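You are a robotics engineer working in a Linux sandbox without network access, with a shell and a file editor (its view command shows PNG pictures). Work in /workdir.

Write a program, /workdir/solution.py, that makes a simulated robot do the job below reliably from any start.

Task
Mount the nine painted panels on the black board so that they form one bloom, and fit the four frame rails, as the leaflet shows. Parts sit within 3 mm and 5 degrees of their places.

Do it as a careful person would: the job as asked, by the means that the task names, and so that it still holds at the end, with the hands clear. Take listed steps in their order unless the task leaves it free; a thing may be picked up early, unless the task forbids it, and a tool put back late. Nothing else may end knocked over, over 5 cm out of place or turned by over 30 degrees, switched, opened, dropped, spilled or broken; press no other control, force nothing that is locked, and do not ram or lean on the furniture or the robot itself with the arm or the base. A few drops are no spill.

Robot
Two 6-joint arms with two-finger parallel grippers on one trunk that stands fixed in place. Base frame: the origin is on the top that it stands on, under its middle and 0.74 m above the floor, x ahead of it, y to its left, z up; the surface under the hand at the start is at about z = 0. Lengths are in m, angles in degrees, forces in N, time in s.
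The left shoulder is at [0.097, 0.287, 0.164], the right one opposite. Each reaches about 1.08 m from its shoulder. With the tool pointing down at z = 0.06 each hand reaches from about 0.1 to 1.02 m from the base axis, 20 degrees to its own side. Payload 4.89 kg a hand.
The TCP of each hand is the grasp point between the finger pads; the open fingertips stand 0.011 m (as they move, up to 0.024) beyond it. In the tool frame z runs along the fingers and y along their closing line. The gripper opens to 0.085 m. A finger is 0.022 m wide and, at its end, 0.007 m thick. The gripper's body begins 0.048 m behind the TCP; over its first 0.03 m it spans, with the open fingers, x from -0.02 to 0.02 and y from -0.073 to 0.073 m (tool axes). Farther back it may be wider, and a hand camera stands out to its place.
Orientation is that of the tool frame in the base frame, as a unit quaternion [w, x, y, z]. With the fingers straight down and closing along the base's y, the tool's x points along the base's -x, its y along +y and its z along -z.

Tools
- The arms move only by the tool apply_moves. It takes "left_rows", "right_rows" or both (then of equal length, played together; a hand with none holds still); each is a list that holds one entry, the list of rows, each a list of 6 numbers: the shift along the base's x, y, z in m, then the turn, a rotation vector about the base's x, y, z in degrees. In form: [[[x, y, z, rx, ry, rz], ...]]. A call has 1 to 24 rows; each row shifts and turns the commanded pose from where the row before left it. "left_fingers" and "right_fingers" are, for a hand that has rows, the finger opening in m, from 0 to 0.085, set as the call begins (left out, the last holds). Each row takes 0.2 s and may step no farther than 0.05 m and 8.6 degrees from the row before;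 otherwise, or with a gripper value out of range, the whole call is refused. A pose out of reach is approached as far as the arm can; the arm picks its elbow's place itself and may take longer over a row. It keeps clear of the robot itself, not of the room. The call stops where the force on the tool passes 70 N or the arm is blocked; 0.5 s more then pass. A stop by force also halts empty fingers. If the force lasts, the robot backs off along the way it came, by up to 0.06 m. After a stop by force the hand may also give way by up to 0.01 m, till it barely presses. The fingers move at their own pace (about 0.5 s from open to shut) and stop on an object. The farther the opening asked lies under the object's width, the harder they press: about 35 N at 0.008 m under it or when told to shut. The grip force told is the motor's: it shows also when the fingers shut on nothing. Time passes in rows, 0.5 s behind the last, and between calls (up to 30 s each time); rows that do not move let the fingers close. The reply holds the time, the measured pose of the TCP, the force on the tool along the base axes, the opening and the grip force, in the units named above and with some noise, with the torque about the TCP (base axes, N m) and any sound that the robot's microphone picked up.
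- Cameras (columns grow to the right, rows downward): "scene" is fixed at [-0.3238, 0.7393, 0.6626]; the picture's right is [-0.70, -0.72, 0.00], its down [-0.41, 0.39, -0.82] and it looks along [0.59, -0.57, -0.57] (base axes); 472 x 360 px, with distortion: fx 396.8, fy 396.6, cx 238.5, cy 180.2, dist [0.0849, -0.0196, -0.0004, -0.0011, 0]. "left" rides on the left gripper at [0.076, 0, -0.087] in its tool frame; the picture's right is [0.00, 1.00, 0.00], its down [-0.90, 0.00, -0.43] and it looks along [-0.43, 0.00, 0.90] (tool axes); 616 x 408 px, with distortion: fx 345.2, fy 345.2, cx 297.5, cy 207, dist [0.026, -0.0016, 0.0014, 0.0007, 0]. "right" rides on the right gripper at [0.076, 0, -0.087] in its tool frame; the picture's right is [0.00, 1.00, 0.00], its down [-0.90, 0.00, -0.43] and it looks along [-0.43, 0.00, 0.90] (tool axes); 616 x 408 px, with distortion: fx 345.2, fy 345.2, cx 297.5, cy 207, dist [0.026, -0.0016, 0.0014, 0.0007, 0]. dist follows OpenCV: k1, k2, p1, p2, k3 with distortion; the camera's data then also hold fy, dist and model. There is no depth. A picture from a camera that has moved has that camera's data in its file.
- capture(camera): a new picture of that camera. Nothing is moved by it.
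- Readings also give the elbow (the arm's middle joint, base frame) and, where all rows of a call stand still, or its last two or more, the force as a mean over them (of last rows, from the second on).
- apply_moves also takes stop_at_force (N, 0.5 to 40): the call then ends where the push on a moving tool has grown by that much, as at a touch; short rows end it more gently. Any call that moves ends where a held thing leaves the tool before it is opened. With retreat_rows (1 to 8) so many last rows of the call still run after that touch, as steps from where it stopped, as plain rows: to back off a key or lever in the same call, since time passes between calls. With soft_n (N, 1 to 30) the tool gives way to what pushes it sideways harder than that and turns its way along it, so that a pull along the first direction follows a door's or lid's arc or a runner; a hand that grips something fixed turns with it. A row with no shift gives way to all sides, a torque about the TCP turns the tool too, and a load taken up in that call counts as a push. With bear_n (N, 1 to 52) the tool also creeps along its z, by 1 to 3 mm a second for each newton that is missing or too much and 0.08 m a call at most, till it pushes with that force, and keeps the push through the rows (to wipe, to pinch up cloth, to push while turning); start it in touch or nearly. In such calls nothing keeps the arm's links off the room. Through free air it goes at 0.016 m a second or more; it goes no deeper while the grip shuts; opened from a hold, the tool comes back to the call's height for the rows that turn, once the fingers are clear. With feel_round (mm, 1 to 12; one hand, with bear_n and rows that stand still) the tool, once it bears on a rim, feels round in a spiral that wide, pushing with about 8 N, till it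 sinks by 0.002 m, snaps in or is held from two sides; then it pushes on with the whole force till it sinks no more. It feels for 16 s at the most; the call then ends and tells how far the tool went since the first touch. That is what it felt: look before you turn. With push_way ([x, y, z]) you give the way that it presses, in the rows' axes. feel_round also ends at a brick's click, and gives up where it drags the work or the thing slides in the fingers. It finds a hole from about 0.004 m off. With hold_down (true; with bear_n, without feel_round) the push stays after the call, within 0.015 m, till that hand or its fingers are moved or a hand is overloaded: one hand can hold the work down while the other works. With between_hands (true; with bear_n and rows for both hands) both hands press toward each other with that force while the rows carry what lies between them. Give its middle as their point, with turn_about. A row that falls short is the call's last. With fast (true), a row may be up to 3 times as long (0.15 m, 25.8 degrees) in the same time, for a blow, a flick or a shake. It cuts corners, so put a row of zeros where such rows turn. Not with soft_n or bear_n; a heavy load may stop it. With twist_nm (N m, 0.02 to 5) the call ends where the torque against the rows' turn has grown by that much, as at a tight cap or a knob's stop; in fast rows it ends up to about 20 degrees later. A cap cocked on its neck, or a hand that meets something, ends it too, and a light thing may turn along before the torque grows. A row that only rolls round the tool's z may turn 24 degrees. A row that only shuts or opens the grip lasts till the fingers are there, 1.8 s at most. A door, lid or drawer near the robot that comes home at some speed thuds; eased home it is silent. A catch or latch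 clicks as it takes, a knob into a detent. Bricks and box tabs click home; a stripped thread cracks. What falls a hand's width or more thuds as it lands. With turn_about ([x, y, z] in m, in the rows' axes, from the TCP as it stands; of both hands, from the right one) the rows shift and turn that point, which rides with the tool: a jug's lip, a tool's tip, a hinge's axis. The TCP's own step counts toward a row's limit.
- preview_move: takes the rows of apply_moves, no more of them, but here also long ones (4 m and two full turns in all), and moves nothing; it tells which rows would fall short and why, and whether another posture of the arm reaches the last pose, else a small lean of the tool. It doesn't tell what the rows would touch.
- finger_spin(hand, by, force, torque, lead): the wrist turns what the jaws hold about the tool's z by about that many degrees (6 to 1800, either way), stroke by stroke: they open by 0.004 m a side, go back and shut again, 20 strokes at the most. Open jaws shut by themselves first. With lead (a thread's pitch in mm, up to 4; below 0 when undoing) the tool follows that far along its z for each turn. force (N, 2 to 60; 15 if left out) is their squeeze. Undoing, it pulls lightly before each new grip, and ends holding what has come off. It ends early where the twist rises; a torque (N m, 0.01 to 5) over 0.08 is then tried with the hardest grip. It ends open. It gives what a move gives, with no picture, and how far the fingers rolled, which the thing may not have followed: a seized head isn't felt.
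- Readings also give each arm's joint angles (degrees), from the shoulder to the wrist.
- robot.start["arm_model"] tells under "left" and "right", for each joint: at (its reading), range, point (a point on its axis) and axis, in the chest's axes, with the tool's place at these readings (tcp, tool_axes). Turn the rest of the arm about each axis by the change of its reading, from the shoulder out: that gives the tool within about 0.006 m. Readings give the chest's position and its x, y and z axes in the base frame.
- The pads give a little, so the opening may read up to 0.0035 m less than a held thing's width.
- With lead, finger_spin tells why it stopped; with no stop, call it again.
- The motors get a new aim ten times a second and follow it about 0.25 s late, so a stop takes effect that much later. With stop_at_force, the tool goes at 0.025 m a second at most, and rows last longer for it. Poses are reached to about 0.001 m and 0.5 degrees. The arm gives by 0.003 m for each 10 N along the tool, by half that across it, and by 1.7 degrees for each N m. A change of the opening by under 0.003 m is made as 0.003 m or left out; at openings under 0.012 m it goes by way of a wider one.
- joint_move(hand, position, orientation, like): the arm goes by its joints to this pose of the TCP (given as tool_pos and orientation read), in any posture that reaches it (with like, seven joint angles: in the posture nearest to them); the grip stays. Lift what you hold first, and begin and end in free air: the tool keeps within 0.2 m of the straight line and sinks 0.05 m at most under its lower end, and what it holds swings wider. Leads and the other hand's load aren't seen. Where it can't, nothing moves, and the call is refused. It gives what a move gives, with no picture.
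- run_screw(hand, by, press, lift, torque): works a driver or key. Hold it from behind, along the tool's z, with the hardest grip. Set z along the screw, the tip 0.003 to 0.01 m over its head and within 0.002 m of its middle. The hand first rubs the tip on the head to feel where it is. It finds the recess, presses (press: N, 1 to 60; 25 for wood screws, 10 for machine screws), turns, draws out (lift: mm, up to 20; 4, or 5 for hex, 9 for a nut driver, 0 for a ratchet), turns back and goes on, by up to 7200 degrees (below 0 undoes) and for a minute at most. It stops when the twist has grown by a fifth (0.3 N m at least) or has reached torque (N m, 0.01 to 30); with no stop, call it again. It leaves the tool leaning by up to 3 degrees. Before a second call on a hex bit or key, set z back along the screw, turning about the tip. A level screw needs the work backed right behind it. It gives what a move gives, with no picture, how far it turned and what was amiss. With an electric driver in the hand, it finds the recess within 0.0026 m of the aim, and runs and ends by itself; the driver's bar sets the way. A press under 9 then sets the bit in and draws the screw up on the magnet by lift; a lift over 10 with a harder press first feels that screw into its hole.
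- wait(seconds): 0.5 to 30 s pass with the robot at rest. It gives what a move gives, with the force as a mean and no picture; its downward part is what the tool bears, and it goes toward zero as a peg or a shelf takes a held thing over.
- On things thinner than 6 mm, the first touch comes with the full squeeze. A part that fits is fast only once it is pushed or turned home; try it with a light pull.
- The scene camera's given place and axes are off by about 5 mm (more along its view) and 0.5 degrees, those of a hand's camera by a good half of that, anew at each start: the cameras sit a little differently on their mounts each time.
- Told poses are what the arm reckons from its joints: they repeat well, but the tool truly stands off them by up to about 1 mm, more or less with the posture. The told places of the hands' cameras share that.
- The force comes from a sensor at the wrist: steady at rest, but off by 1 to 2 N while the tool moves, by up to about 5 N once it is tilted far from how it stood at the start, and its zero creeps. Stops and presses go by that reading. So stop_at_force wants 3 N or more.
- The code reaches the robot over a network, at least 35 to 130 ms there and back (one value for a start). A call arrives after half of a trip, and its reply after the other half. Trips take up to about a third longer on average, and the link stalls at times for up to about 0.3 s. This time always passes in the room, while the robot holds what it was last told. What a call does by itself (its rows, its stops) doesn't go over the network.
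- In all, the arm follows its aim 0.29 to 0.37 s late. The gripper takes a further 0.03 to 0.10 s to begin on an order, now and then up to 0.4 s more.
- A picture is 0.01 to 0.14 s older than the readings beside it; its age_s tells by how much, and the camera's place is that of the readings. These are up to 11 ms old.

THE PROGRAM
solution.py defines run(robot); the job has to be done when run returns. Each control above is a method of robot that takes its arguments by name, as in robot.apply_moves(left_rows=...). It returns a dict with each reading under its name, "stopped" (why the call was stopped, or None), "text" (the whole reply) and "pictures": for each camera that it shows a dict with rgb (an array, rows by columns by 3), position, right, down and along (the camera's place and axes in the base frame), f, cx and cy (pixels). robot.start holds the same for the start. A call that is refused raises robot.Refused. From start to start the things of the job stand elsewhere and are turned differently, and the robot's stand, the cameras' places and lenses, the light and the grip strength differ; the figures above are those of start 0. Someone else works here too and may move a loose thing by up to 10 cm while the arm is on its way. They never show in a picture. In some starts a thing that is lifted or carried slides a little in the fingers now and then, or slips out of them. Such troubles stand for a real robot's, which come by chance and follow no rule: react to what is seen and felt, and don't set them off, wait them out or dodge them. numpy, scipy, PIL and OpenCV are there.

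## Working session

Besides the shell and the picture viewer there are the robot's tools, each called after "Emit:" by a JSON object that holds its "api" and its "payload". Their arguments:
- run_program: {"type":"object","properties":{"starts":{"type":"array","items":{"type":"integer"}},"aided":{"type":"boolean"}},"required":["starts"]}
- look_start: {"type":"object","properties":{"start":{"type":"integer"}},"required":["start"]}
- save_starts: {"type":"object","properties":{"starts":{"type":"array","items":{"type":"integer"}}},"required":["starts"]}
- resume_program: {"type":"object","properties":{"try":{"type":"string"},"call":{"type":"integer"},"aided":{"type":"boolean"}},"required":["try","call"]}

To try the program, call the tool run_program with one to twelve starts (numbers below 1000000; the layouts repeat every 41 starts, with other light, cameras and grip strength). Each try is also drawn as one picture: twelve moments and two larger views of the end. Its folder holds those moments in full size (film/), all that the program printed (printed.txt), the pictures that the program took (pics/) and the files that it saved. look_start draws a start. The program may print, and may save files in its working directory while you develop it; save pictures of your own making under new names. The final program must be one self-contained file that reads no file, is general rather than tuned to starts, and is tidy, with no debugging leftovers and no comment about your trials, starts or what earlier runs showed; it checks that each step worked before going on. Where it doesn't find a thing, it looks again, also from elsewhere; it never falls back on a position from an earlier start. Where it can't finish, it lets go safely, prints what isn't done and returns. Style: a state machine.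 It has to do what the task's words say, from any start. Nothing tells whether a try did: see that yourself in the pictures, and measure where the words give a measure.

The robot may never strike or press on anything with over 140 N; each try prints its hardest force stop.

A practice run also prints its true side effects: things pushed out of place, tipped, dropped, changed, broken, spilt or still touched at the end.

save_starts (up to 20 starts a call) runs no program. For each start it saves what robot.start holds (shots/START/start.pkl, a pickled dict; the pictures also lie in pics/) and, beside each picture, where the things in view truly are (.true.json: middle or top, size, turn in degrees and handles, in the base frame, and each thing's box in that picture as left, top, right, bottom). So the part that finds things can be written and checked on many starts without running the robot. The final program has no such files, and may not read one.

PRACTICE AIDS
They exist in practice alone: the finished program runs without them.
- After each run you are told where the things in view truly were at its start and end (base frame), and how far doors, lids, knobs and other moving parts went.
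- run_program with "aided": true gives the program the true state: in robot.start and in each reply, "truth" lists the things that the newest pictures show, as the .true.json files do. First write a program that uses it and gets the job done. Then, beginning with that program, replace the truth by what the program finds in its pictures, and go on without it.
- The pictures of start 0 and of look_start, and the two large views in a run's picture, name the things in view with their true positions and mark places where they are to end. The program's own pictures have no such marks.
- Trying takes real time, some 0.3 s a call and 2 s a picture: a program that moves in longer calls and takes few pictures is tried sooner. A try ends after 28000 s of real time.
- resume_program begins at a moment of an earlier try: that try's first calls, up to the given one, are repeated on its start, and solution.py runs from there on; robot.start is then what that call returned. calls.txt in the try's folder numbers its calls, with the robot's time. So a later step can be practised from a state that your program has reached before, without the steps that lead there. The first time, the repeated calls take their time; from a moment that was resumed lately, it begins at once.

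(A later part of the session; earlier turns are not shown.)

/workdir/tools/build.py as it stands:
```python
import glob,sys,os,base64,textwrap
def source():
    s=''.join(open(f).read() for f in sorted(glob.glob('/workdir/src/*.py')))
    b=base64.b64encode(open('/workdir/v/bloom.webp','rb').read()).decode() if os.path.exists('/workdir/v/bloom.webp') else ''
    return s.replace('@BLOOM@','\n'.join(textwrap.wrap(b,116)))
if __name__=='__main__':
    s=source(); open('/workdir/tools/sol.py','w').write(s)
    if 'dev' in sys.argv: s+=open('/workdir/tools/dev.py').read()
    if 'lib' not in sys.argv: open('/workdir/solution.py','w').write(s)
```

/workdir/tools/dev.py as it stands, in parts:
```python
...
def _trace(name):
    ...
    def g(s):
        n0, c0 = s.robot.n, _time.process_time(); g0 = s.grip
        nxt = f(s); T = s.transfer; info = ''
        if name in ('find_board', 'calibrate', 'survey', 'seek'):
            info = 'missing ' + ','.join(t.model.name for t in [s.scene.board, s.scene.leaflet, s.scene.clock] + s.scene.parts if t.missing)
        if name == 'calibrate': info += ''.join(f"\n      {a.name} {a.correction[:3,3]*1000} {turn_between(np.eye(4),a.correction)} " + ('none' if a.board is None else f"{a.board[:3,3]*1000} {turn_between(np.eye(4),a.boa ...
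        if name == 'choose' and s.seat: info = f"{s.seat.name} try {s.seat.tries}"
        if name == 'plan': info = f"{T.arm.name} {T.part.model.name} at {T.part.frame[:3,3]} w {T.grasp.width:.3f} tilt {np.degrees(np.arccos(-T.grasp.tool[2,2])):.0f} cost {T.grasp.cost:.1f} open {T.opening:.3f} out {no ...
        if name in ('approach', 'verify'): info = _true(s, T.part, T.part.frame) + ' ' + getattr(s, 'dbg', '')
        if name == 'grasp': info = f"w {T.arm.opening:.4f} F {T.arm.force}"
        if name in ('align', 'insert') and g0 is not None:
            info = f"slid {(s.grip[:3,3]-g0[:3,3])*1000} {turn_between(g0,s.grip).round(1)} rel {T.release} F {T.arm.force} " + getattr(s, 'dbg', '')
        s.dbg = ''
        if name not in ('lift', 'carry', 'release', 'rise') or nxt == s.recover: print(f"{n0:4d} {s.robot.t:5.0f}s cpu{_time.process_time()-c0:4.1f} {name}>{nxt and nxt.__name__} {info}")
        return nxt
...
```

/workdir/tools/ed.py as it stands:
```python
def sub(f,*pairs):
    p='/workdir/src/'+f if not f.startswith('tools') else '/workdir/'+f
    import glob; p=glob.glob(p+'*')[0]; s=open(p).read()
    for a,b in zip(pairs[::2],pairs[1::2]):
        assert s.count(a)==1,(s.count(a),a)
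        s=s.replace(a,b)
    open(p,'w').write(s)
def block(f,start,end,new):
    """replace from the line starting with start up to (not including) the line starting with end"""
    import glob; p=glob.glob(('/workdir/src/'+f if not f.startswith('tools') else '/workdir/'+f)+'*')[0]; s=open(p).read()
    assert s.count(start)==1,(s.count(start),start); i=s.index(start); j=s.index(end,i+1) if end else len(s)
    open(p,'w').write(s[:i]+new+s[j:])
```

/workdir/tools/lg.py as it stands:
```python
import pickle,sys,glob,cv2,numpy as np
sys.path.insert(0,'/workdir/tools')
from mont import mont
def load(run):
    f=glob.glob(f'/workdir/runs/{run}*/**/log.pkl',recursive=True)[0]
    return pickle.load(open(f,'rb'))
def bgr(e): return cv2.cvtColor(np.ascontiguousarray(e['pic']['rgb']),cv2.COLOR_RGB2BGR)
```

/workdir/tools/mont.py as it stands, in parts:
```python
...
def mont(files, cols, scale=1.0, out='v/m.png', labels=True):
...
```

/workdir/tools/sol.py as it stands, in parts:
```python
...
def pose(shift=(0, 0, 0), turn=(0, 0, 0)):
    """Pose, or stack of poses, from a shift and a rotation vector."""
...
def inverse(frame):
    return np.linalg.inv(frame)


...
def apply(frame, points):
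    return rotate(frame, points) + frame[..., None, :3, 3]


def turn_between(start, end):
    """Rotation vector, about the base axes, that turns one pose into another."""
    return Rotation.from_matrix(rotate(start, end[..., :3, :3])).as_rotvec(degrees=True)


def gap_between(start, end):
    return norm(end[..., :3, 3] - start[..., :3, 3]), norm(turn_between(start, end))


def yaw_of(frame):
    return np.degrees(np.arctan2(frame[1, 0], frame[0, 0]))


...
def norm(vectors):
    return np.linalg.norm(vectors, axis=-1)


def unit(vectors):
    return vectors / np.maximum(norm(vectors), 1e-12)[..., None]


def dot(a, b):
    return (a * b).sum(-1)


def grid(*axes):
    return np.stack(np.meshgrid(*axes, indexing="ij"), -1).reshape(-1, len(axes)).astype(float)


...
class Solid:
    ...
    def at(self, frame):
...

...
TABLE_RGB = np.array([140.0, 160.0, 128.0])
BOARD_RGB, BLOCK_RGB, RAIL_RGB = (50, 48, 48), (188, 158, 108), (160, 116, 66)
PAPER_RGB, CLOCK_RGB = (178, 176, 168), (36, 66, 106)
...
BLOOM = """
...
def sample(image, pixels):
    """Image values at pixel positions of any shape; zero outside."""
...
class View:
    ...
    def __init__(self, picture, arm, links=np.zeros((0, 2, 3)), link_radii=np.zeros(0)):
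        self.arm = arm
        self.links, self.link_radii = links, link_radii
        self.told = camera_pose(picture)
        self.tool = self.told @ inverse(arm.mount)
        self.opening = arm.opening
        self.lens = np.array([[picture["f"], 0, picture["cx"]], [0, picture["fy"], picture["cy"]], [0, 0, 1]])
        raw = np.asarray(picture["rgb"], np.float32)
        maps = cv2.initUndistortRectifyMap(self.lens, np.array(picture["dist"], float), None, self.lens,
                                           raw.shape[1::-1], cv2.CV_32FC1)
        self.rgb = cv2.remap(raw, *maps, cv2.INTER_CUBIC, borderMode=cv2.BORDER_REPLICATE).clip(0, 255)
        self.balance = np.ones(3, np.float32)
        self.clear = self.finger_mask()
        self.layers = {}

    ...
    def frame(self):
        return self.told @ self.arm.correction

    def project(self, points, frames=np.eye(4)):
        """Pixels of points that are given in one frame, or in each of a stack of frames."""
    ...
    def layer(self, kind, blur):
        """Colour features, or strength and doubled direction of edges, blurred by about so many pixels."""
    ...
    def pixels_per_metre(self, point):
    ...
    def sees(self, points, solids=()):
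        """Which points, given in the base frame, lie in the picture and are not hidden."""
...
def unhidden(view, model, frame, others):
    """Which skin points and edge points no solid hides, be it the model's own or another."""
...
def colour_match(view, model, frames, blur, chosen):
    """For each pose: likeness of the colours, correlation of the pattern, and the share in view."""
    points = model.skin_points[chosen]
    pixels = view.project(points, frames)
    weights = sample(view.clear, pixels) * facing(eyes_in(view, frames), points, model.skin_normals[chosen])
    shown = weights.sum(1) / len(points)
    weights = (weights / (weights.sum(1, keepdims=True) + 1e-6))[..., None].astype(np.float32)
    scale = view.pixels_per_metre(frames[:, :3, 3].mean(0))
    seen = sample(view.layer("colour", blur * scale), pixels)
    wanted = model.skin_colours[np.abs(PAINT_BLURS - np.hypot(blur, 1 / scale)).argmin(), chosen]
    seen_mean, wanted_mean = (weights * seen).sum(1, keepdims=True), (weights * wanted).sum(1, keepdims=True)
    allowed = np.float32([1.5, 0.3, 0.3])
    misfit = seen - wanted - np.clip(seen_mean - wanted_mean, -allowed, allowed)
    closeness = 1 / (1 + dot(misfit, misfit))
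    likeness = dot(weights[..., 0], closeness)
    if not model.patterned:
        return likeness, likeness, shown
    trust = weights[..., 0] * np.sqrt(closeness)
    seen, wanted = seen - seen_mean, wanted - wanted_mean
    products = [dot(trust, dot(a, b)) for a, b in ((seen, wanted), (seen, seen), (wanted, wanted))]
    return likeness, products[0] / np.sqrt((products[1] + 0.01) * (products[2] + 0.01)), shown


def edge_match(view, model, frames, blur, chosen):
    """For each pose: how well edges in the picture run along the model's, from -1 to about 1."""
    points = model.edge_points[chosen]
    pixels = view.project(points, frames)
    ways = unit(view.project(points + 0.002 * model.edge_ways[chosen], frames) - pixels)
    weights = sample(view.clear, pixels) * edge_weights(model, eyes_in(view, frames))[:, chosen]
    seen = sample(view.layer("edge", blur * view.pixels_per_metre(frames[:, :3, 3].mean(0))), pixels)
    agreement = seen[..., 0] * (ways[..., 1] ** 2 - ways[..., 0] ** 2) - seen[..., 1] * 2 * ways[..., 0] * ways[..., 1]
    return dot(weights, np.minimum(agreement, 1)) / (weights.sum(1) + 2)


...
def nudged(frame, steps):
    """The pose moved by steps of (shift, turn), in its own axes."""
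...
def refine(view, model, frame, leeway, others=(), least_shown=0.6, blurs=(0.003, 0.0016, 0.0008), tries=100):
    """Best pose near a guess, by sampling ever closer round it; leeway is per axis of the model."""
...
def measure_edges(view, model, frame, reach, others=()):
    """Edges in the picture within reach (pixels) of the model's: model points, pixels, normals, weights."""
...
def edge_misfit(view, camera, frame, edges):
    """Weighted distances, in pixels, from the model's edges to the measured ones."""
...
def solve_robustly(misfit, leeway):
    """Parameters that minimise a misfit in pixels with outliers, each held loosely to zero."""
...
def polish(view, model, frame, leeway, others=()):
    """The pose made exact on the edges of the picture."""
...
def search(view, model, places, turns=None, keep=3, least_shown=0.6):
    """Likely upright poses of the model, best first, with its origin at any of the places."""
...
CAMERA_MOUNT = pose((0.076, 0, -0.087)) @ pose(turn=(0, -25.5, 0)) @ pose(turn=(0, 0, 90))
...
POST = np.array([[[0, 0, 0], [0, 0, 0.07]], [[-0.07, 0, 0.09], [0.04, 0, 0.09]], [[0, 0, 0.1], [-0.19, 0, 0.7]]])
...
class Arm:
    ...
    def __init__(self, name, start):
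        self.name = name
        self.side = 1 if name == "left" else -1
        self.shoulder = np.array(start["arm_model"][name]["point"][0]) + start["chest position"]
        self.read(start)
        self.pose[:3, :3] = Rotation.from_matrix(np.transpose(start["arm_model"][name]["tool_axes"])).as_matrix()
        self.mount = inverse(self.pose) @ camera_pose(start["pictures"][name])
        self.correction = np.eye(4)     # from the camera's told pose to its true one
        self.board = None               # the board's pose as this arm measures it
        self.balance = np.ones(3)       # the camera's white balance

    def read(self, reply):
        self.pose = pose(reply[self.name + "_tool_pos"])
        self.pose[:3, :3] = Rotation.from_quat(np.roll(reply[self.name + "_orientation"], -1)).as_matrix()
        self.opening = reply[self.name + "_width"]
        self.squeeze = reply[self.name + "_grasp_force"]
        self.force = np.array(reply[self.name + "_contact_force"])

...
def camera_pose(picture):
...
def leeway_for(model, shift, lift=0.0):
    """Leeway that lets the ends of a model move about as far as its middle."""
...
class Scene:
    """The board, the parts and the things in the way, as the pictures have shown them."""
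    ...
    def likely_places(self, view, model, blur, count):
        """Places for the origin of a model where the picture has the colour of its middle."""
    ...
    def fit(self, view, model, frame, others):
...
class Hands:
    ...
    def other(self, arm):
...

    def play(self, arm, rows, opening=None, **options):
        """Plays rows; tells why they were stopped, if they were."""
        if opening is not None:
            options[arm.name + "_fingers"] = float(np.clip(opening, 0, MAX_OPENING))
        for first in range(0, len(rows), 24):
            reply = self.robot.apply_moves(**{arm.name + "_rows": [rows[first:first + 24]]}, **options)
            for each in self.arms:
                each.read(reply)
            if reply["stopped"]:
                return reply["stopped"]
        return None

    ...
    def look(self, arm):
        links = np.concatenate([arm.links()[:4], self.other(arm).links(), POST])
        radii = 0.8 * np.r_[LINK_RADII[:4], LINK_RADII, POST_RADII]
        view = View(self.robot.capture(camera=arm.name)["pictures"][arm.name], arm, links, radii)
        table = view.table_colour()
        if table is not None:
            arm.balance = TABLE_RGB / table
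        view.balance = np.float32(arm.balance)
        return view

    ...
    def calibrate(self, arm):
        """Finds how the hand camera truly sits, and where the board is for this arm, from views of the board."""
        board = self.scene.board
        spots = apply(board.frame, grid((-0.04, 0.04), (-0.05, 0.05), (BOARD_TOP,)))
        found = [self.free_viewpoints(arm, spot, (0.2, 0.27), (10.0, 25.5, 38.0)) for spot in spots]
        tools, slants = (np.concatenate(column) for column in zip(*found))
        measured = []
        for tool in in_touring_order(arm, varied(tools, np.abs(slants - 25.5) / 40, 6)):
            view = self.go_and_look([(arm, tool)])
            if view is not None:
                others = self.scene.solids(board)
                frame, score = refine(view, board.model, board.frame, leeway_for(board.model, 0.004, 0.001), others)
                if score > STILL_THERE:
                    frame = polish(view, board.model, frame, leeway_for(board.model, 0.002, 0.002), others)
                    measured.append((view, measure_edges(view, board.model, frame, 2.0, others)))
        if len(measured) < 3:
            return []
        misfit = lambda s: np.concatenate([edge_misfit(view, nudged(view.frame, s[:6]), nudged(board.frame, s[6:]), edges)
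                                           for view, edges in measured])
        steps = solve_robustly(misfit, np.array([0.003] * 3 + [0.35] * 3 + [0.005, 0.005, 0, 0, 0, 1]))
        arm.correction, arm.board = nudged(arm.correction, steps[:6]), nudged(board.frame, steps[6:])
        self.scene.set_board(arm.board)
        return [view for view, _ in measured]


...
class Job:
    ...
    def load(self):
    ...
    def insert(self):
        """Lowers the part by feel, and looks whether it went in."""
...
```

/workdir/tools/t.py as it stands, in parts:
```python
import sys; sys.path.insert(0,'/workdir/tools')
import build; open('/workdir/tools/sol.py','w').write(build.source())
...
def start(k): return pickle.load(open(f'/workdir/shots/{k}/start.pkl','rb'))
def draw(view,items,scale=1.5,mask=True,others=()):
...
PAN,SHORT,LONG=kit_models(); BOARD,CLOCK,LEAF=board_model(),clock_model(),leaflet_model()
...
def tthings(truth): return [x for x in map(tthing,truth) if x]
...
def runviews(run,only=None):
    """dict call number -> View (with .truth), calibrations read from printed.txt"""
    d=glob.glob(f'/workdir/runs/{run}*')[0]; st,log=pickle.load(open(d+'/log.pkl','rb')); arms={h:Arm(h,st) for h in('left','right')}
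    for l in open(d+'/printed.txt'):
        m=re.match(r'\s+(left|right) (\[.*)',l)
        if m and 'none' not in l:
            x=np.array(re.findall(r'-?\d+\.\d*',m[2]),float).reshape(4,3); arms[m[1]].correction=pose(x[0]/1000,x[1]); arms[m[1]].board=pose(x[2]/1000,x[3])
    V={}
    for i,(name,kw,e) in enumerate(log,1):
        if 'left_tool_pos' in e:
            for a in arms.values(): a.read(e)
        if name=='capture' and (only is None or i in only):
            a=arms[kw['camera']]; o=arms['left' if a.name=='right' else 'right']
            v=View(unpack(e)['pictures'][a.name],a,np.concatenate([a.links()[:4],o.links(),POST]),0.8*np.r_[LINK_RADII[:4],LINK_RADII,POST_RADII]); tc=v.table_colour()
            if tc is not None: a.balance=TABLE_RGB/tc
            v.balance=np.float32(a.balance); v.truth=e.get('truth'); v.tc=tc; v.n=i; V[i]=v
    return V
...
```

```bash
cd /workdir
cat > /tmp/e.py <<'E'
import sys; sys.path.insert(0,'/workdir/tools')
from ed import *
sub('c_',"""        self.told = camera_pose(picture)
        self.tool = self.told @ inverse(arm.mount)
        self.opening = arm.opening
""","""        self.tool, self.opening = arm.pose, arm.opening
""","return self.told @ self.arm.correction","return self.tool @ self.arm.mount")
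sub('d_',"""        self.pose[:3, :3] = Rotation.from_matrix(np.transpose(start["arm_model"][name]["tool_axes"])).as_matrix()
        self.mount = inverse(self.pose) @ camera_pose(start["pictures"][name])
        self.correction = np.eye(4)     # from the camera's told pose to its true one
""","""        self.mount = inverse(self.pose) @ camera_pose(start["pictures"][name])      # refined by calibration
""")
sub('f_',"arm.correction, arm.board = nudged(arm.correction, steps[:6])","arm.mount, arm.board = nudged(arm.mount, steps[:6])",
"""        links = np.concatenate([arm.links()[:4], self.other(arm).links(), POST])
""","""        self.read(self.robot.wait(seconds=0.5))
        links = np.concatenate([arm.links()[:4], self.other(arm).links(), POST])
""","""            for each in self.arms:
                each.read(reply)
""","""            self.read(reply)
""","""    def play(self""","""    def read(self, reply):
        for arm in self.arms:
            arm.read(reply)

    def play(self""")
sub('tools/dev.py',"{a.correction[:3,3]*1000} {turn_between(np.eye(4),a.correction)}","{(inverse(CAMERA_MOUNT)@a.mount)[:3,3]*1000} {turn_between(np.eye(4),inverse(CAMERA_MOUNT)@a.mount)}")
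sub('tools/t.py',"arms[m[1]].correction=pose(x[0]/1000,x[1]); arms[m[1]].board=pose(x[2]/1000,x[3])","arms[m[1]].mount=(CAMERA_MOUNT if run>'012' else arms[m[1]].mount)@pose(x[0]/1000,x[1]); arms[m[1]].board=pose(x[2]/1000,x[3])",
"v.truth=e.get('truth');","v.truth=e.get('truth'); v.cam=camera_pose(e['pictures'][a.name]);")
E
python3 /tmp/e.py; cat > /tmp/a.py <<'E'
import sys; sys.path.insert(0,'/workdir/tools')
from t import *
for run in ('011_start5','010_start3','011_start15'):
  V=runviews(run,range(7,34))
  for h in ('left','right'):
    vs=[v for v in V.values() if v.arm.name==h]; arm=vs[0].arm
    if len(vs)<3: continue
    tb=[f for m,f in tthings(vs[0].truth) if m is BOARD][0]; b0=arm.board; m0=arm.mount.copy()
    meas=[]
    for v in vs:
        f,s=refine(v,BOARD,b0,leeway_for(BOARD,.004,.001)); f=polish(v,BOARD,f,leeway_for(BOARD,.002,.002)); meas.append((v,measure_edges(v,BOARD,f,2.0)))
    for kind in ('tool','cam'):
        base=lambda v: v.tool@CAMERA_MOUNT if kind=='tool' else v.cam
        mis=lambda s: np.concatenate([edge_misfit(v,nudged(base(v),s[:6]),nudged(b0,s[6:]),e) for v,e in meas])
        s=solve_robustly(mis,np.array([.003]*3+[.35]*3+[.005,.005,0,0,0,1])); r=mis(s)
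        b=nudged(b0,s[6:])
        # per-view board offsets
        per=[]
        for v,e in meas:
            q=solve_robustly(lambda q:edge_misfit(v,nudged(base(v),s[:6]),nudged(b,q),e),np.array([.005,.005,0,0,0,1])); per.append(np.r_[q[:2]*1000,q[5]])
        print(run,h,kind,len(vs),'mount',s[:3]*1000,s[3:6],'board',b[:2,3]*1000,round(yaw_of(b),2),'true',tb[:2,3]*1000,'med res %.3f'%np.median(np.abs(r)),'per-view sd',np.std(per,0))
E
python3 /tmp/a.py
```

```text
011_start5 left tool 6 mount [-2.567  2.533  0.463] [-0.043  0.15  -0.067] board [332.499  29.953] -0.02 true [332.  30.] med res 0.263 per-view sd [0.131 0.122 0.067]
011_start5 left cam 6 mount [-1.991  3.226  0.913] [-0.062 -0.019 -0.138] board [333.098  31.555] 0.07 true [332.  30.] med res 0.260 per-view sd [0.075 0.091 0.025]
011_start5 right tool 6 mount [ 0.065 -0.7   -2.088] [-0.407  0.281  0.118] board [332.173  29.804] -0.06 true [332.  30.] med res 0.231 per-view sd [0.152 0.063 0.042]
011_start5 right cam 6 mount [ 0.326 -0.737 -1.41 ] [-0.446  0.204  0.083] board [332.911  31.287] 0.04 true [332.  30.] med res 0.211 per-view sd [0.087 0.089 0.017]
010_start3 left tool 6 mount [ 2.268  0.137 -0.072] [-0.258 -0.26   0.28 ] board [331.331  79.758] -0.08 true [332.  80.] med res 0.263 per-view sd [0.14  0.146 0.08 ]
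010_start3 left cam 6 mount [ 2.601  0.454 -0.091] [-0.273 -0.304  0.154] board [330.773  80.753] 0.01 true [332.  80.] med res 0.248 per-view sd [0.065 0.137 0.026]
010_start3 right tool 6 mount [ 0.004 -1.109 -4.563] [-0.289  0.216 -0.076] board [332.137  80.847] -0.04 true [332.  80.] med res 0.272 per-view sd [0.22  0.116 0.065]
010_start3 right cam 6 mount [ 0.202 -0.946 -3.995] [-0.287  0.158 -0.122] board [331.861  81.672] -0.01 true [332.  80.] med res 0.244 per-view sd [0.077 0.14  0.022]
011_start15 left tool 5 mount [-3.049 -0.937  2.72 ] [ 0.042 -0.089 -0.369] board [331.548  80.041] 0.05 true [332.  80.] med res 0.269 per-view sd [0.032 0.164 0.042]
011_start15 left cam 5 mount [-2.935 -0.154  2.535] [ 0.16  -0.101 -0.323] board [332.872  80.057] -0.01 true [332.  80.] med res 0.282 per-view sd [0.113 0.148 0.026]
011_start15 right tool 6 mount [-2.962  1.824 -0.874] [-0.146  0.068 -0.065] board [332.08   80.064] -0.09 true [332.  80.] med res 0.278 per-view sd [0.08  0.126 0.054]
011_start15 right cam 6 mount [-3.081  1.731 -0.42 ] [-0.193  0.107 -0.092] board [333.082  80.033] -0.03 true [332.  80.] med res 0.257 per-view sd [0.092 0.134 0.042]
```

```bash
cd /workdir && cat > tools/score2.py <<'E'
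import sys; sys.path.insert(0,'/workdir/tools')
from t import *
import collections
rows=[]
for run in sys.argv[1:]:
  V=runviews(run,range(1,330))
  for v in V.values():
    if v.opening<0.05 and v.arm.squeeze>10: pass
    TT=tthings(v.truth)
    for m,f in TT:
        if m is BOARD or m is LEAF or f[2,3]>0.012: continue
        others=[s.at(g) for mm,g in TT if g is not f for s in mm.solids]
        shown=v.sees(apply(f,m.skin_points),others).mean(); det=v.pixels_per_metre(f[:3,3])
        if shown<0.85 or det<500: continue
        g,s=refine(v,m,f,leeway_for(m,.003),others); ch=unhidden(v,m,g,others)
        l,p,_=colour_match(v,m,g[None],.0008,ch[0]); e=edge_match(v,m,g[None],.0008,ch[1])
        px=v.project(m.skin_points[ch[0]],g); seen=sample(v.layer('colour',.0008*det),px); want=m.skin_colours[1,ch[0]]
        eye=v.frame[:3,3]-g[:3,3]
        rows.append((run,v.n,m.name,det,s,l[0],p[0],e[0],(seen-want).mean(0),np.degrees(np.arccos(unit(eye)[2])),np.degrees(np.arctan2(eye[1],eye[0])),(g[:3,3]-f[:3,3])*1000))
pickle.dump(rows,open('v/score2.pkl','wb'))
by=collections.defaultdict(list)
for r in rows: by[r[2],r[0]].append(r)
for k in sorted(by):
    R=by[k]; s=np.array([r[4] for r in R]); print(k,len(R),'score min/med %.2f %.2f'%(s.min(),np.median(s)),'like %.2f pat %.2f edge %.2f'%tuple(np.median([r[5:8] for r in R],0)),'dcol',np.median([r[8] for r in R],0).round(2))
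E
python3 tools/score2.py 011_start5 010_start3 011_start15
```

```text
('clock face', '010_start3') 1 score min/med 0.59 0.59 like 0.39 pat 0.39 edge 0.95 dcol [-2.26  0.32  1.01]
('clock face', '011_start15') 2 score min/med 0.54 0.56 like 0.38 pat 0.38 edge 0.90 dcol [-1.74  0.28  0.94]
('long rail', '010_start3') 9 score min/med 0.65 0.90 like 0.91 pat 0.91 edge 0.86 dcol [ 0.03 -0.45 -0.4 ]
('long rail', '011_start15') 14 score min/med 0.45 0.90 like 0.91 pat 0.91 edge 0.90 dcol [ 0.15 -0.42 -0.43]
('long rail', '011_start5') 5 score min/med 0.87 0.91 like 0.94 pat 0.94 edge 0.85 dcol [-0.89 -0.34 -0.33]
('panel 1', '010_start3') 4 score min/med 0.63 0.75 like 0.70 pat 0.74 edge 0.83 dcol [0.67 0.69 0.44]
('panel 1', '011_start15') 7 score min/med 0.67 0.77 like 0.73 pat 0.75 edge 0.78 dcol [0.35 0.36 0.2 ]
('panel 1', '011_start5') 11 score min/med 0.56 0.79 like 0.76 pat 0.78 edge 0.77 dcol [0.44 0.33 0.25]
('panel 2', '010_start3') 7 score min/med 0.67 0.80 like 0.83 pat 0.95 edge 0.61 dcol [ 0.05 -0.03  0.2 ]
('panel 2', '011_start15') 10 score min/med 0.65 0.74 like 0.73 pat 0.89 edge 0.66 dcol [-0.09  0.16  0.22]
('panel 2', '011_start5') 4 score min/med 0.67 0.80 like 0.75 pat 0.90 edge 0.71 dcol [0.38 0.14 0.42]
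('panel 3', '010_start3') 5 score min/med 0.72 0.84 like 0.83 pat 0.93 edge 0.76 dcol [ 0.   -0.12  0.19]
('panel 3', '011_start15') 3 score min/med 0.49 0.74 like 0.60 pat 0.79 edge 0.79 dcol [ 0.21 -0.28  0.26]
('panel 3', '011_start5') 5 score min/med 0.61 0.76 like 0.78 pat 0.85 edge 0.71 dcol [ 0.26 -0.32  0.4 ]
('panel 4', '010_start3') 10 score min/med 0.75 0.83 like 0.77 pat 0.96 edge 0.75 dcol [ 0.03 -0.01 -0.18]
('panel 4', '011_start15') 13 score min/med 0.76 0.78 like 0.75 pat 0.96 edge 0.71 dcol [ 0.25  0.15 -0.11]
('panel 4', '011_start5') 7 score min/med 0.69 0.82 like 0.78 pat 0.96 edge 0.76 dcol [0.32 0.17 0.05]
('panel 5', '010_start3') 5 score min/med 0.75 0.77 like 0.84 pat 0.92 edge 0.55 dcol [ 0.07 -0.06  0.05]
('panel 5', '011_start15') 17 score min/med 0.68 0.74 like 0.80 pat 0.90 edge 0.53 dcol [ 0.29 -0.06 -0.06]
('panel 5', '011_start5') 19 score min/med 0.70 0.77 like 0.89 pat 0.95 edge 0.51 dcol [ 0.08 -0.1   0.02]
('panel 6', '010_start3') 20 score min/med 0.72 0.78 like 0.73 pat 0.95 edge 0.74 dcol [ 0.37 -0.37  0.07]
('panel 6', '011_start15') 5 score min/med 0.65 0.78 like 0.67 pat 0.93 edge 0.77 dcol [ 0.34 -0.29 -0.09]
('panel 6', '011_start5') 5 score min/med 0.62 0.82 like 0.72 pat 0.95 edge 0.76 dcol [ 0.53 -0.31  0.17]
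('panel 7', '010_start3') 11 score min/med 0.45 0.76 like 0.77 pat 0.67 edge 0.78 dcol [ 0.02 -0.14 -0.36]
('panel 7', '011_start15') 4 score min/med 0.70 0.78 like 0.77 pat 0.70 edge 0.86 dcol [ 0.26 -0.18 -0.5 ]
('panel 7', '011_start5') 3 score min/med 0.66 0.80 like 0.78 pat 0.74 edge 0.81 dcol [-0.01 -0.16 -0.23]
('panel 8', '010_start3') 9 score min/med 0.64 0.78 like 0.67 pat 0.88 edge 0.79 dcol [ 0.21 -0.58 -0.45]
('panel 8', '011_start15') 10 score min/med 0.82 0.89 like 0.89 pat 0.97 edge 0.84 dcol [ 0.05 -0.29 -0.11]
('panel 8', '011_start5') 2 score min/med 0.82 0.84 like 0.78 pat 0.94 edge 0.82 dcol [ 0.28 -0.47 -0.36]
('panel 9', '010_start3') 10 score min/med 0.52 0.64 like 0.57 pat 0.62 edge 0.85 dcol [ 0.29 -0.66 -0.05]
('panel 9', '011_start15') 6 score min/med 0.46 0.56 like 0.49 pat 0.43 edge 0.82 dcol [ 0.58 -0.94 -0.03]
('panel 9', '011_start5') 5 score min/med 0.61 0.78 like 0.73 pat 0.77 edge 0.78 dcol [ 0.32 -0.59  0.02]
('short rail', '010_start3') 7 score min/med 0.83 0.86 like 0.91 pat 0.91 edge 0.82 dcol [ 0.07 -0.56 -0.4 ]
('short rail', '011_start15') 13 score min/med 0.67 0.89 like 0.92 pat 0.92 edge 0.82 dcol [ 0.25 -0.49 -0.41]
('short rail', '011_start5') 6 score min/med 0.78 0.87 like 0.91 pat 0.91 edge 0.79 dcol [ 0.03 -0.46 -0.32]
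```

```bash
cd /workdir && cat > /tmp/a.py <<'E'
import sys; sys.path.insert(0,'/workdir/tools')
from t import *
rows=pickle.load(open('v/score2.pkl','rb'))
VV={run:runviews(run,{r[1] for r in rows if r[0]==run}) for run in {r[0] for r in rows}}
bloom=cv2.imdecode(np.frombuffer(base64.b64decode(BLOOM),np.uint8),1)
out=[]
for name in ('panel 9','panel 1','panel 7','panel 3','clock face'):
    R=sorted([r for r in rows if r[2]==name],key=lambda r:r[4]); R=R[::max(1,len(R)//11)][:11]; ims=[]
    for r in R:
        v=VV[r[0]][r[1]]; m,f=[(m,f) for m,f in tthings(v.truth) if m.name==name][0]
        f=refine(v,m,f,leeway_for(m,.003))[0]
        h=0.034 if m.patterned else .1; g=np.linspace(h,-h,120); P=grid(g,g,(m.half[2],))
        im=sample(v.rgb*v.balance,v.project(P,f)).reshape(120,120,3).clip(0,255).astype(np.uint8)[...,::-1].copy()
        cv2.putText(im,'%.2f %d %d'%(r[4],r[9],r[10]),(2,10),0,.36,(255,255,255),1); cv2.putText(im,'%s %d'%(r[0][-2:],r[3]),(2,116),0,.36,(255,255,255),1); ims.append(im)
    while len(ims)<11: ims.append(np.zeros((120,120,3),np.uint8))
    out.append(np.hstack(ims))
im=np.vstack(out); b=np.zeros((im.shape[0],260,3),np.uint8); bb=cv2.resize(bloom,None,fx=1.76,fy=1.76); b[:bb.shape[0],:bb.shape[1]]=bb
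cv2.imwrite('v/a.png',np.hstack([im,b]))
E
python3 /tmp/a.py
```

```text
(no output)
```

View /workdir/v/a.png

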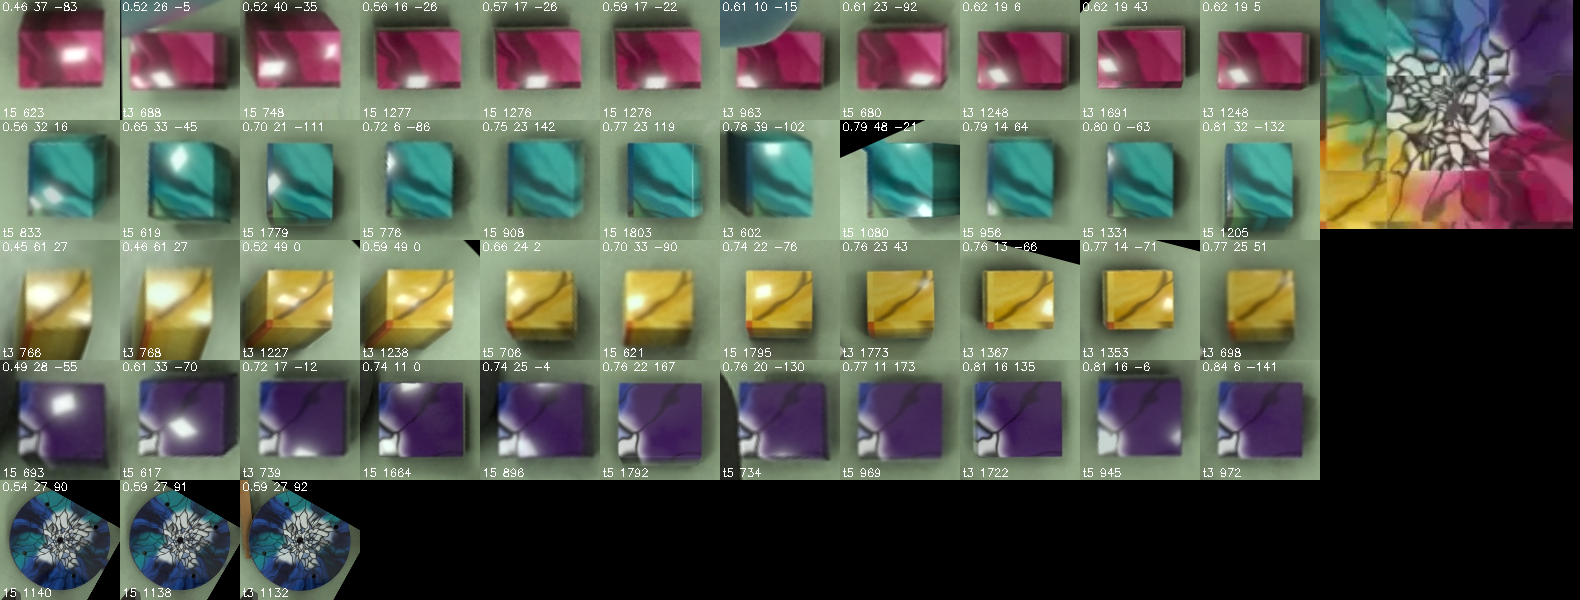

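```bash
cd /workdir && cat > tools/score3.py <<'E'
"""search recall and false scores on labelled run views"""
import sys; sys.path.insert(0,'/workdir/tools')
from t import *
import collections
from multiprocessing import Pool
cv2.setNumThreads(1)
def job(a):
  run,part=a; out=[]
  V=list(runviews(run,range(1,330)).values()); V=[v for v in V if v.opening>0.052 and (v.tool[2,3]>0.09)][part::4][:14]
  sc=Scene(); ms={m.name:m for m in dict.fromkeys(p.model for p in sc.parts)}
  for v in V:
    TT=tthings(v.truth); fix=[s.at(g) for mm,g in TT if mm in(BOARD,LEAF,CLOCK) for s in mm.solids]
    for mm,g in TT:
        if mm is LEAF: sc.leaflet.frame=g
    for name,m in ms.items():
        t0=time.process_time()
        places=sc.likely_places(v,m,0.008 if m.patterned else 0.003,600)
        fits=[sc.fit(v,m,f,fix) for f in search(v,m,places,keep=3 if m.patterned else 8,least_shown=0.85)]
        dt=time.process_time()-t0
        T=[f for mm,f in TT if mm.name==name]
        def istrue(f,g):
            sh,tu=gap_between(f,g); return sh<0.006 and (tu<8 or (not m.patterned and tu>172))
        for g in T:
            others=[s.at(h) for mm,h in TT if h is not g for s in mm.solids]
            shown=v.sees(apply(g,m.skin_points),others).mean(); det=v.pixels_per_metre(g[:3,3])
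            if shown>0.9 and det>600 and g[2,3]<0.012: out.append(('true',name,run,v.n,max([s for f,s in fits if istrue(f,g)],default=0),det,dt))
        for f,s in fits:
            if not any(istrue(f,g) for g in T) and not any(g[2,3]>0.012 and norm(g[:2,3]-f[:2,3])<0.03 for g in T):
                near=min(TT,key=lambda x:norm(x[1][:2,3]-f[:2,3])); d=norm(near[1][:2,3]-f[:2,3])
                out.append(('false',name,run,v.n,s,f'{near[0].name} {d*1000:.0f}mm',gap_between(f,near[1])[1]))
  return out
if __name__=='__main__':
    R=sum(Pool(2).map(job,[(r,p) for r in sys.argv[1:] for p in (0,2)]),[])
    for name in sorted({r[1] for r in R}):
        t=np.sort([r[4] for r in R if r[0]=='true' and r[1]==name]); f=sorted([r for r in R if r[0]=='false' and r[1]==name],key=lambda r:-r[4])
        print(f'{name:10} n{len(t):3} low',t[:6].round(2),'med %.2f'%np.median(t),'| false',[(round(r[4],2),r[5],round(r[6])) for r in f[:3]])
    print('time',np.mean([r[6] for r in R if r[0]=='true']))
    print([r[1:6] for r in R if r[0]=='true' and r[4]<0.6])
E
export OMP_NUM_THREADS=1 OPENBLAS_NUM_THREADS=1; time python3 tools/score3.py 011_start5 010_start3 011_start15
```

```text
long rail  n 13 low [0.   0.81 0.85 0.86 0.88 0.89] med 0.90 | false [(0.89, 'short rail 10mm', 1), (0.89, 'short rail 10mm', 1), (0.89, 'short rail 10mm', 1)]
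panel 1    n  8 low [0.7  0.72 0.74 0.77 0.78 0.78] med 0.78 | false [(0.63, 'panel 1 6mm', 5), (0.51, 'panel 1 2mm', 180), (0.51, 'panel 1 5mm', 93)]
panel 2    n 12 low [0.65 0.67 0.72 0.74 0.78 0.79] med 0.79 | false [(0.64, 'panel 2 2mm', 15), (0.51, 'panel 2 8mm', 19), (0.5, 'panel 2 7mm', 31)]
panel 3    n  5 low [0.   0.72 0.76 0.84 0.86] med 0.76 | false [(0.65, 'panel 3 3mm', 19), (0.59, 'panel 3 11mm', 107), (0.58, 'panel 3 8mm', 92)]
panel 4    n 11 low [0.77 0.77 0.77 0.78 0.82 0.83] med 0.83 | false [(0.52, 'panel 4 13mm', 14), (0.5, 'panel 1 26mm', 2), (0.5, 'panel 7 9mm', 0)]
panel 5    n 17 low [0.68 0.7  0.72 0.74 0.75 0.75] med 0.77 | false [(0.52, 'board 111mm', 178), (0.49, 'leaflet 81mm', 180), (0.48, 'panel 8 39mm', 46)]
panel 6    n 13 low [0.65 0.73 0.76 0.77 0.78 0.78] med 0.80 | false [(0.5, 'panel 9 25mm', 65), (0.49, 'panel 6 6mm', 3), (0.47, 'panel 9 6mm', 81)]
panel 7    n  9 low [0.   0.59 0.66 0.76 0.77 0.8 ] med 0.77 | false [(0.64, 'panel 7 6mm', 177), (0.63, 'panel 7 9mm', 177), (0.61, 'panel 7 5mm', 180)]
panel 8    n  9 low [0.76 0.82 0.83 0.86 0.87 0.88] med 0.87 | false [(0.63, 'panel 8 5mm', 14), (0.55, 'panel 8 2mm', 8), (0.5, 'panel 9 11mm', 3)]
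panel 9    n 10 low [0.   0.46 0.59 0.62 0.66 0.67] med 0.67 | false [(0.55, 'panel 9 5mm', 14), (0.53, 'panel 9 7mm', 15), (0.53, 'panel 9 6mm', 178)]
short rail n 12 low [0.   0.83 0.85 0.87 0.88 0.89] med 0.89 | false [(0.88, 'long rail 7mm', 0), (0.88, 'long rail 7mm', 1), (0.88, 'long rail 7mm', 0)]
time 0.35342681678151244
[('short rail', '011_start5', 35, 0, np.float64(926.5597897420352)), ('panel 9', '010_start3', 4, 0, np.float64(688.8398669880355)), ('panel 7', '010_start3', 23, 0.5915399547468858, np.float64(1238.3553044491941)), ('panel 7', '010_start3', 9, 0, np.float64(766.3865100519173)), ('panel 3', '011_start15', 4, 0, np.float64(693.9698488364185)), ('panel 9', '011_start15', 4, 0.4551595244718635, np.float64(623.0993965673845)), ('panel 9', '011_start15', 155, 0.5927027237925517, np.float64(1276.6326375802253)), ('long rail', '011_start15', 10, 0, np.float64(806.8933281252243))]
real	2m6.250s
user	4m0.675s
sys	0m3.498s
```

```bash
cd /workdir && cat > /tmp/e.py <<'E'
import sys; sys.path.insert(0,'/workdir/tools')
from ed import *
block('c_','    seen_mean, wanted_mean = (weights','def edge_match','''    misfit = seen - wanted
    mean = lambda shares, values: (np.swapaxes(shares, 1, 2) @ values) / (shares.sum(1, keepdims=True) + 1e-6)
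    allowed = np.float32([1.5, 0.3, 0.3]) + np.float32([0, 0.12, 0.12]) * np.abs(wanted.mean(0))
    misfit -= np.clip(mean(weights / (1 + np.maximum(misfit[..., :1], 0) ** 2), misfit), -allowed, allowed)
    glint = np.clip(misfit[..., :1] - 0.5, 0, 1) * (dot(misfit[..., 1:], wanted[:, 1:]) < 0)[..., None]
    closeness = 1 / (1 + dot(misfit, misfit))[..., None]
    likeness = mean(weights * (1 - 0.7 * glint), closeness)[:, 0, 0]
    if not model.patterned:
        return likeness, likeness, shown
    trust = weights * np.sqrt(closeness) * (1 - 0.95 * glint)
    seen, wanted = seen - mean(trust, seen), wanted - mean(trust, wanted)
    products = [dot(trust[..., 0], dot(a, b)) for a, b in ((seen, wanted), (seen, seen), (wanted, wanted))]
    return likeness, products[0] / np.sqrt((products[1] + 0.01) * (products[2] + 0.01)), shown


''')
sub('b_',"(160, 116, 66)","(150, 117, 74)")
E
python3 /tmp/e.py; export OMP_NUM_THREADS=1 OPENBLAS_NUM_THREADS=1; time python3 tools/score3.py 011_start5 010_start3 011_start15
cat > /tmp/a.py <<'E'
import sys; sys.path.insert(0,'/workdir/tools')
from t import *
sc=Scene()
for run in ('011_start5','010_start3','011_start15'):
  for v in list(runviews(run,range(1,330)).values()):
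    if v.opening<.052: continue
    TT=tthings(v.truth)
    for m,f in TT:
        if m in(SHORT,LONG) and f[2,3]<.012 and v.sees(apply(f,m.skin_points)).mean()>.8 and v.pixels_per_metre(f[:3,3])>600:
            o=[]
            for mm in (m,SHORT if m is LONG else LONG):
                g,s=sc.fit(v,mm,f,[]); ch=unhidden(v,mm,g,[])[1]
                x=mm.edge_points[ch,0]; across=np.abs(mm.edge_ways[ch,0])<.9
                ends=[edge_match(v,mm,g[None],.0008,ch[(sg*x>.08)])[0] for sg in(-1,1)]+[edge_match(v,mm,g[None],.0008,ch[(sg*x>.08)&across])[0] for sg in(-1,1)]
                o.append(f'{s:.2f} {np.round(ends,2)}')
            print(run,v.n,m.name,int(v.pixels_per_metre(f[:3,3])),' | '.join(o))
E
python3 /tmp/a.py
```

```text
long rail  n 13 low [0.71 0.88 0.89 0.89 0.89 0.91] med 0.91 | false [(0.92, 'short rail 10mm', 1), (0.92, 'short rail 10mm', 1), (0.92, 'short rail 10mm', 0)]
panel 1    n  8 low [0.74 0.76 0.76 0.78 0.79 0.8 ] med 0.78 | false [(0.63, 'panel 1 6mm', 5), (0.54, 'panel 1 5mm', 93), (0.52, 'panel 1 3mm', 89)]
panel 2    n 12 low [0.72 0.74 0.78 0.78 0.79 0.79] med 0.79 | false [(0.63, 'panel 2 2mm', 10), (0.53, 'panel 2 7mm', 31), (0.53, 'panel 2 7mm', 15)]
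panel 3    n  5 low [0.68 0.75 0.75 0.84 0.86] med 0.75 | false [(0.62, 'panel 3 2mm', 90), (0.6, 'panel 3 4mm', 88), (0.59, 'panel 3 8mm', 92)]
panel 4    n 11 low [0.81 0.81 0.82 0.82 0.84 0.84] med 0.84 | false [(0.53, 'panel 4 12mm', 14), (0.52, 'panel 7 9mm', 0), (0.51, 'panel 1 26mm', 5)]
panel 5    n 17 low [0.71 0.74 0.75 0.75 0.76 0.76] med 0.78 | false [(0.53, 'board 111mm', 178), (0.5, 'panel 8 39mm', 46), (0.47, 'panel 5 27mm', 105)]
panel 6    n 13 low [0.72 0.77 0.77 0.79 0.79 0.8 ] med 0.80 | false [(0.57, 'panel 6 4mm', 12), (0.55, 'panel 9 10mm', 179), (0.51, 'panel 6 8mm', 1)]
panel 7    n  9 low [0.   0.68 0.68 0.78 0.79 0.83] med 0.79 | false [(0.64, 'panel 7 6mm', 177), (0.63, 'panel 7 8mm', 179), (0.62, 'panel 7 4mm', 175)]
panel 8    n  9 low [0.79 0.84 0.86 0.87 0.87 0.88] med 0.87 | false [(0.64, 'panel 8 6mm', 13), (0.56, 'panel 9 7mm', 3), (0.5, 'panel 5 16mm', 7)]
panel 9    n 10 low [0.64 0.68 0.68 0.68 0.73 0.73] med 0.73 | false [(0.64, 'panel 9 4mm', 10), (0.58, 'panel 9 16mm', 176), (0.55, 'panel 9 5mm', 13)]
short rail n 12 low [0.87 0.87 0.88 0.89 0.89 0.89] med 0.90 | false [(0.88, 'long rail 7mm', 1), (0.88, 'long rail 7mm', 1), (0.88, 'long rail 6mm', 180)]
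time 0.3150492573781512
[('panel 7', '010_start3', 9, 0, np.float64(766.3865100519173))]
011_start5 4 short rail 609 0.89 [0.76 0.69 0.69 0.73] | 0.70 [0.43 0.08 0.04 0.04]
011_start5 6 long rail 632 0.91 [0.75 0.71 0.63 0.62] | 0.79 [ 0.01  0.14  0.   -0.15]
011_start5 6 short rail 608 0.88 [0.61 0.64 0.49 0.55] | 0.85 [0.   0.5  0.   0.21]
011_start5 15 long rail 1125 0.91 [0.59 0.71 0.21 0.84] | 0.83 [ 0.34  0.17  0.   -0.07]
011_start5 31 long rail 1135 0.88 [0.52 0.66 0.26 0.79] | 0.83 [0.42 0.23 0.   0.04]
011_start5 35 short rail 926 0.88 [0.64 0.65 0.47 0.56] | 0.82 [0.4  0.36 0.28 0.01]
011_start5 35 long rail 972 0.91 [0.77 0.82 0.71 0.75] | 0.84 [0.46 0.67 0.19 0.56]
011_start5 35 short rail 982 0.90 [0.74 0.77 0.77 0.81] | 0.78 [0.75 0.13 0.74 0.29]
011_start5 35 long rail 964 0.91 [0.83 0.84 0.82 0.72] | 0.85 [0.37 0.72 0.1  0.55]
011_start5 79 short rail 1461 0.93 [ 0.37  0.06 -0.1   0.  ] | 0.87 [0.39 0.   0.   0.  ]
011_start5 261 short rail 1056 0.85 [0.52 0.78 0.16 0.76] | 0.80 [0.32 0.25 0.15 0.14]
010_start3 4 short rail 659 0.87 [0.68 0.52 0.64 0.61] | 0.71 [ 0.06  0.26  0.13 -0.01]
010_start3 4 long rail 617 0.93 [0.76 0.61 0.7  0.  ] | 0.79 [ 0.12  0.   -0.26  0.  ]
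010_start3 6 long rail 648 0.90 [0.83 0.68 0.8  0.57] | 0.77 [ 0.19  0.46 -0.1   0.35]
010_start3 15 long rail 1075 0.92 [0.77 0.84 0.68 0.84] | 0.75 [ 0.53  0.15  0.49 -0.08]
010_start3 31 long rail 1080 0.91 [0.77 0.76 0.67 0.78] | 0.77 [ 0.34  0.21  0.24 -0.04]
010_start3 35 short rail 897 0.87 [0.65 0.66 0.5  0.55] | 0.81 [0.23 0.5  0.15 0.33]
010_start3 35 long rail 951 0.90 [0.77 0.38 0.66 0.  ] | 0.88 [0.66 0.68 0.51 0.48]
010_start3 35 short rail 961 0.89 [0.76 0.73 0.77 0.74] | 0.77 [ 0.02  0.72 -0.    0.69]
010_start3 35 long rail 913 0.69 [ 0.26  0.21  0.   -0.38] | 0.69 [ 0.2   0.01  0.   -0.5 ]
010_start3 133 short rail 1212 0.89 [0.7  0.66 0.58 0.71] | 0.78 [0.68 0.1  0.57 0.12]
010_start3 135 short rail 1255 0.90 [0.   0.7  0.   0.65] | 0.81 [0.   0.65 0.   0.46]
010_start3 135 long rail 1241 0.93 [0.87 0.88 0.82 0.83] | 0.77 [ 0.2   0.47 -0.03  0.31]
010_start3 137 long rail 1213 0.91 [0.82 0.83 0.75 0.78] | 0.74 [ 0.18  0.46 -0.04  0.31]
010_start3 137 short rail 1278 0.91 [0.7  0.82 0.48 0.79] | 0.90 [0.63 0.71 0.48 0.63]
010_start3 143 long rail 1249 0.65 [0.36 0.3  0.25 0.09] | 0.69 [ 0.67  0.2   0.52 -0.02]
010_start3 178 short rail 1228 0.91 [0.78 0.67 0.71 0.7 ] | 0.72 [0.09 0.25 0.14 0.25]
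010_start3 195 short rail 1239 0.91 [0.77 0.73 0.69 0.71] | 0.74 [-0.    0.43 -0.    0.18]
011_start15 4 short rail 640 0.89 [0.71 0.66 0.63 0.63] | 0.70 [-0.02  0.24  0.01  0.12]
011_start15 4 long rail 731 0.89 [0.66 0.81 0.54 0.73] | 0.76 [0.37 0.27 0.26 0.03]
011_start15 4 short rail 613 0.92 [0.75 0.33 0.71 0.  ] | 0.83 [0.61 0.   0.51 0.  ]
011_start15 6 short rail 650 0.90 [0.65 0.5  0.56 0.41] | 0.88 [0.64 0.   0.62 0.  ]
011_start15 10 short rail 687 0.77 [0.64 0.63 0.44 0.55] | 0.68 [ 0.37  0.03 -0.32  0.  ]
011_start15 10 long rail 806 0.70 [0.66 0.7  0.   0.67] | 0.63 [ 0.    0.25  0.   -0.02]
011_start15 16 long rail 1316 0.94 [0.92 0.71 0.91 0.29] | 0.87 [0.48 0.66 0.21 0.33]
011_start15 16 short rail 1052 0.90 [0.79 0.7  0.71 0.73] | 0.73 [ 0.56 -0.04  0.47  0.11]
011_start15 18 long rail 1267 0.94 [0.82 0.91 0.69 0.88] | 0.87 [0.71 0.48 0.57 0.19]
011_start15 26 long rail 812 0.76 [0.54 0.7  0.   0.69] | 0.69 [0.   0.27 0.   0.  ]
011_start15 30 long rail 1300 0.92 [0.86 0.89 0.74 0.86] | 0.85 [0.72 0.47 0.59 0.18]
011_start15 32 long rail 1322 0.89 [0.9  0.78 0.88 0.54] | 0.84 [0.47 0.75 0.2  0.57]
011_start15 32 short rail 1063 0.91 [0.79 0.69 0.7  0.73] | 0.70 [ 0.59 -0.03  0.5   0.03]
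011_start15 36 short rail 967 0.90 [0.71 0.73 0.64 0.68] | 0.90 [0.68 0.17 0.55 0.  ]
011_start15 36 long rail 980 0.91 [0.81 0.82 0.76 0.8 ] | 0.85 [0.67 0.51 0.54 0.25]
011_start15 40 long rail 931 0.89 [0.74 0.84 0.63 0.81] | 0.82 [0.59 0.44 0.41 0.17]
011_start15 147 short rail 1254 0.91 [0.78 0.71 0.7  0.66] | 0.72 [0.62 0.03 0.54 0.1 ]
011_start15 147 long rail 1340 0.94 [0.86 0.89 0.79 0.83] | 0.87 [ 0.27  0.71 -0.09  0.57]
011_start15 165 long rail 1269 0.90 [0.75 0.89 0.59 0.84] | 0.85 [0.75 0.43 0.62 0.15]
011_start15 169 short rail 1134 0.87 [0.63 0.7  0.6  0.59] | 0.86 [0.1  0.6  0.01 0.35]
011_start15 171 short rail 1296 0.93 [0.75 0.73 0.67 0.66] | 0.92 [0.75 0.4  0.69 0.  ]
011_start15 171 long rail 1225 0.91 [0.9  0.74 0.89 0.54] | 0.84 [0.45 0.59 0.18 0.33]
011_start15 176 short rail 1247 0.92 [0.78 0.74 0.7  0.68] | 0.73 [0.06 0.55 0.13 0.58]
011_start15 176 long rail 1343 0.94 [0.85 0.89 0.79 0.8 ] | 0.85 [ 0.3   0.73 -0.07  0.57]
011_start15 197 short rail 1213 0.94 [0.34 0.84 0.38 0.84] | 0.93 [ 0.65  0.45 -0.03  0.61]
011_start15 197 long rail 1059 0.90 [0.   0.87 0.   0.85] | 0.82 [0.   0.15 0.   0.08]
011_start15 199 short rail 1256 0.91 [0.75 0.74 0.64 0.7 ] | 0.72 [0.63 0.04 0.54 0.1 ]
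011_start15 199 long rail 1340 0.94 [0.86 0.89 0.8  0.82] | 0.87 [ 0.31  0.72 -0.07  0.56]
real	2m2.204s
user	3m53.460s
sys	0m3.092s
```

```bash
cd /workdir && cat > /tmp/a.py <<'E'
import sys; sys.path.insert(0,'/workdir/tools')
from t import *
sc=Scene(); V=runviews('010_start3',(35,137)); ims=[]
for n,v in V.items():
    TT=tthings(v.truth); A=[];B=[]
    for m,f in TT:
        if m in(SHORT,LONG) and v.sees(apply(f,m.skin_points)).mean()>.8:
            A.append((m,sc.fit(v,m,f,[])[0],m.name[0])); o=SHORT if m is LONG else LONG; B.append((o,sc.fit(v,o,f,[])[0],o.name[0]))
    ims+=[draw(v,A,1.3),draw(v,B,1.3)]
mont(ims,2,1,'v/a.png')
E
python3 /tmp/a.py
```

```text
(no output)
```

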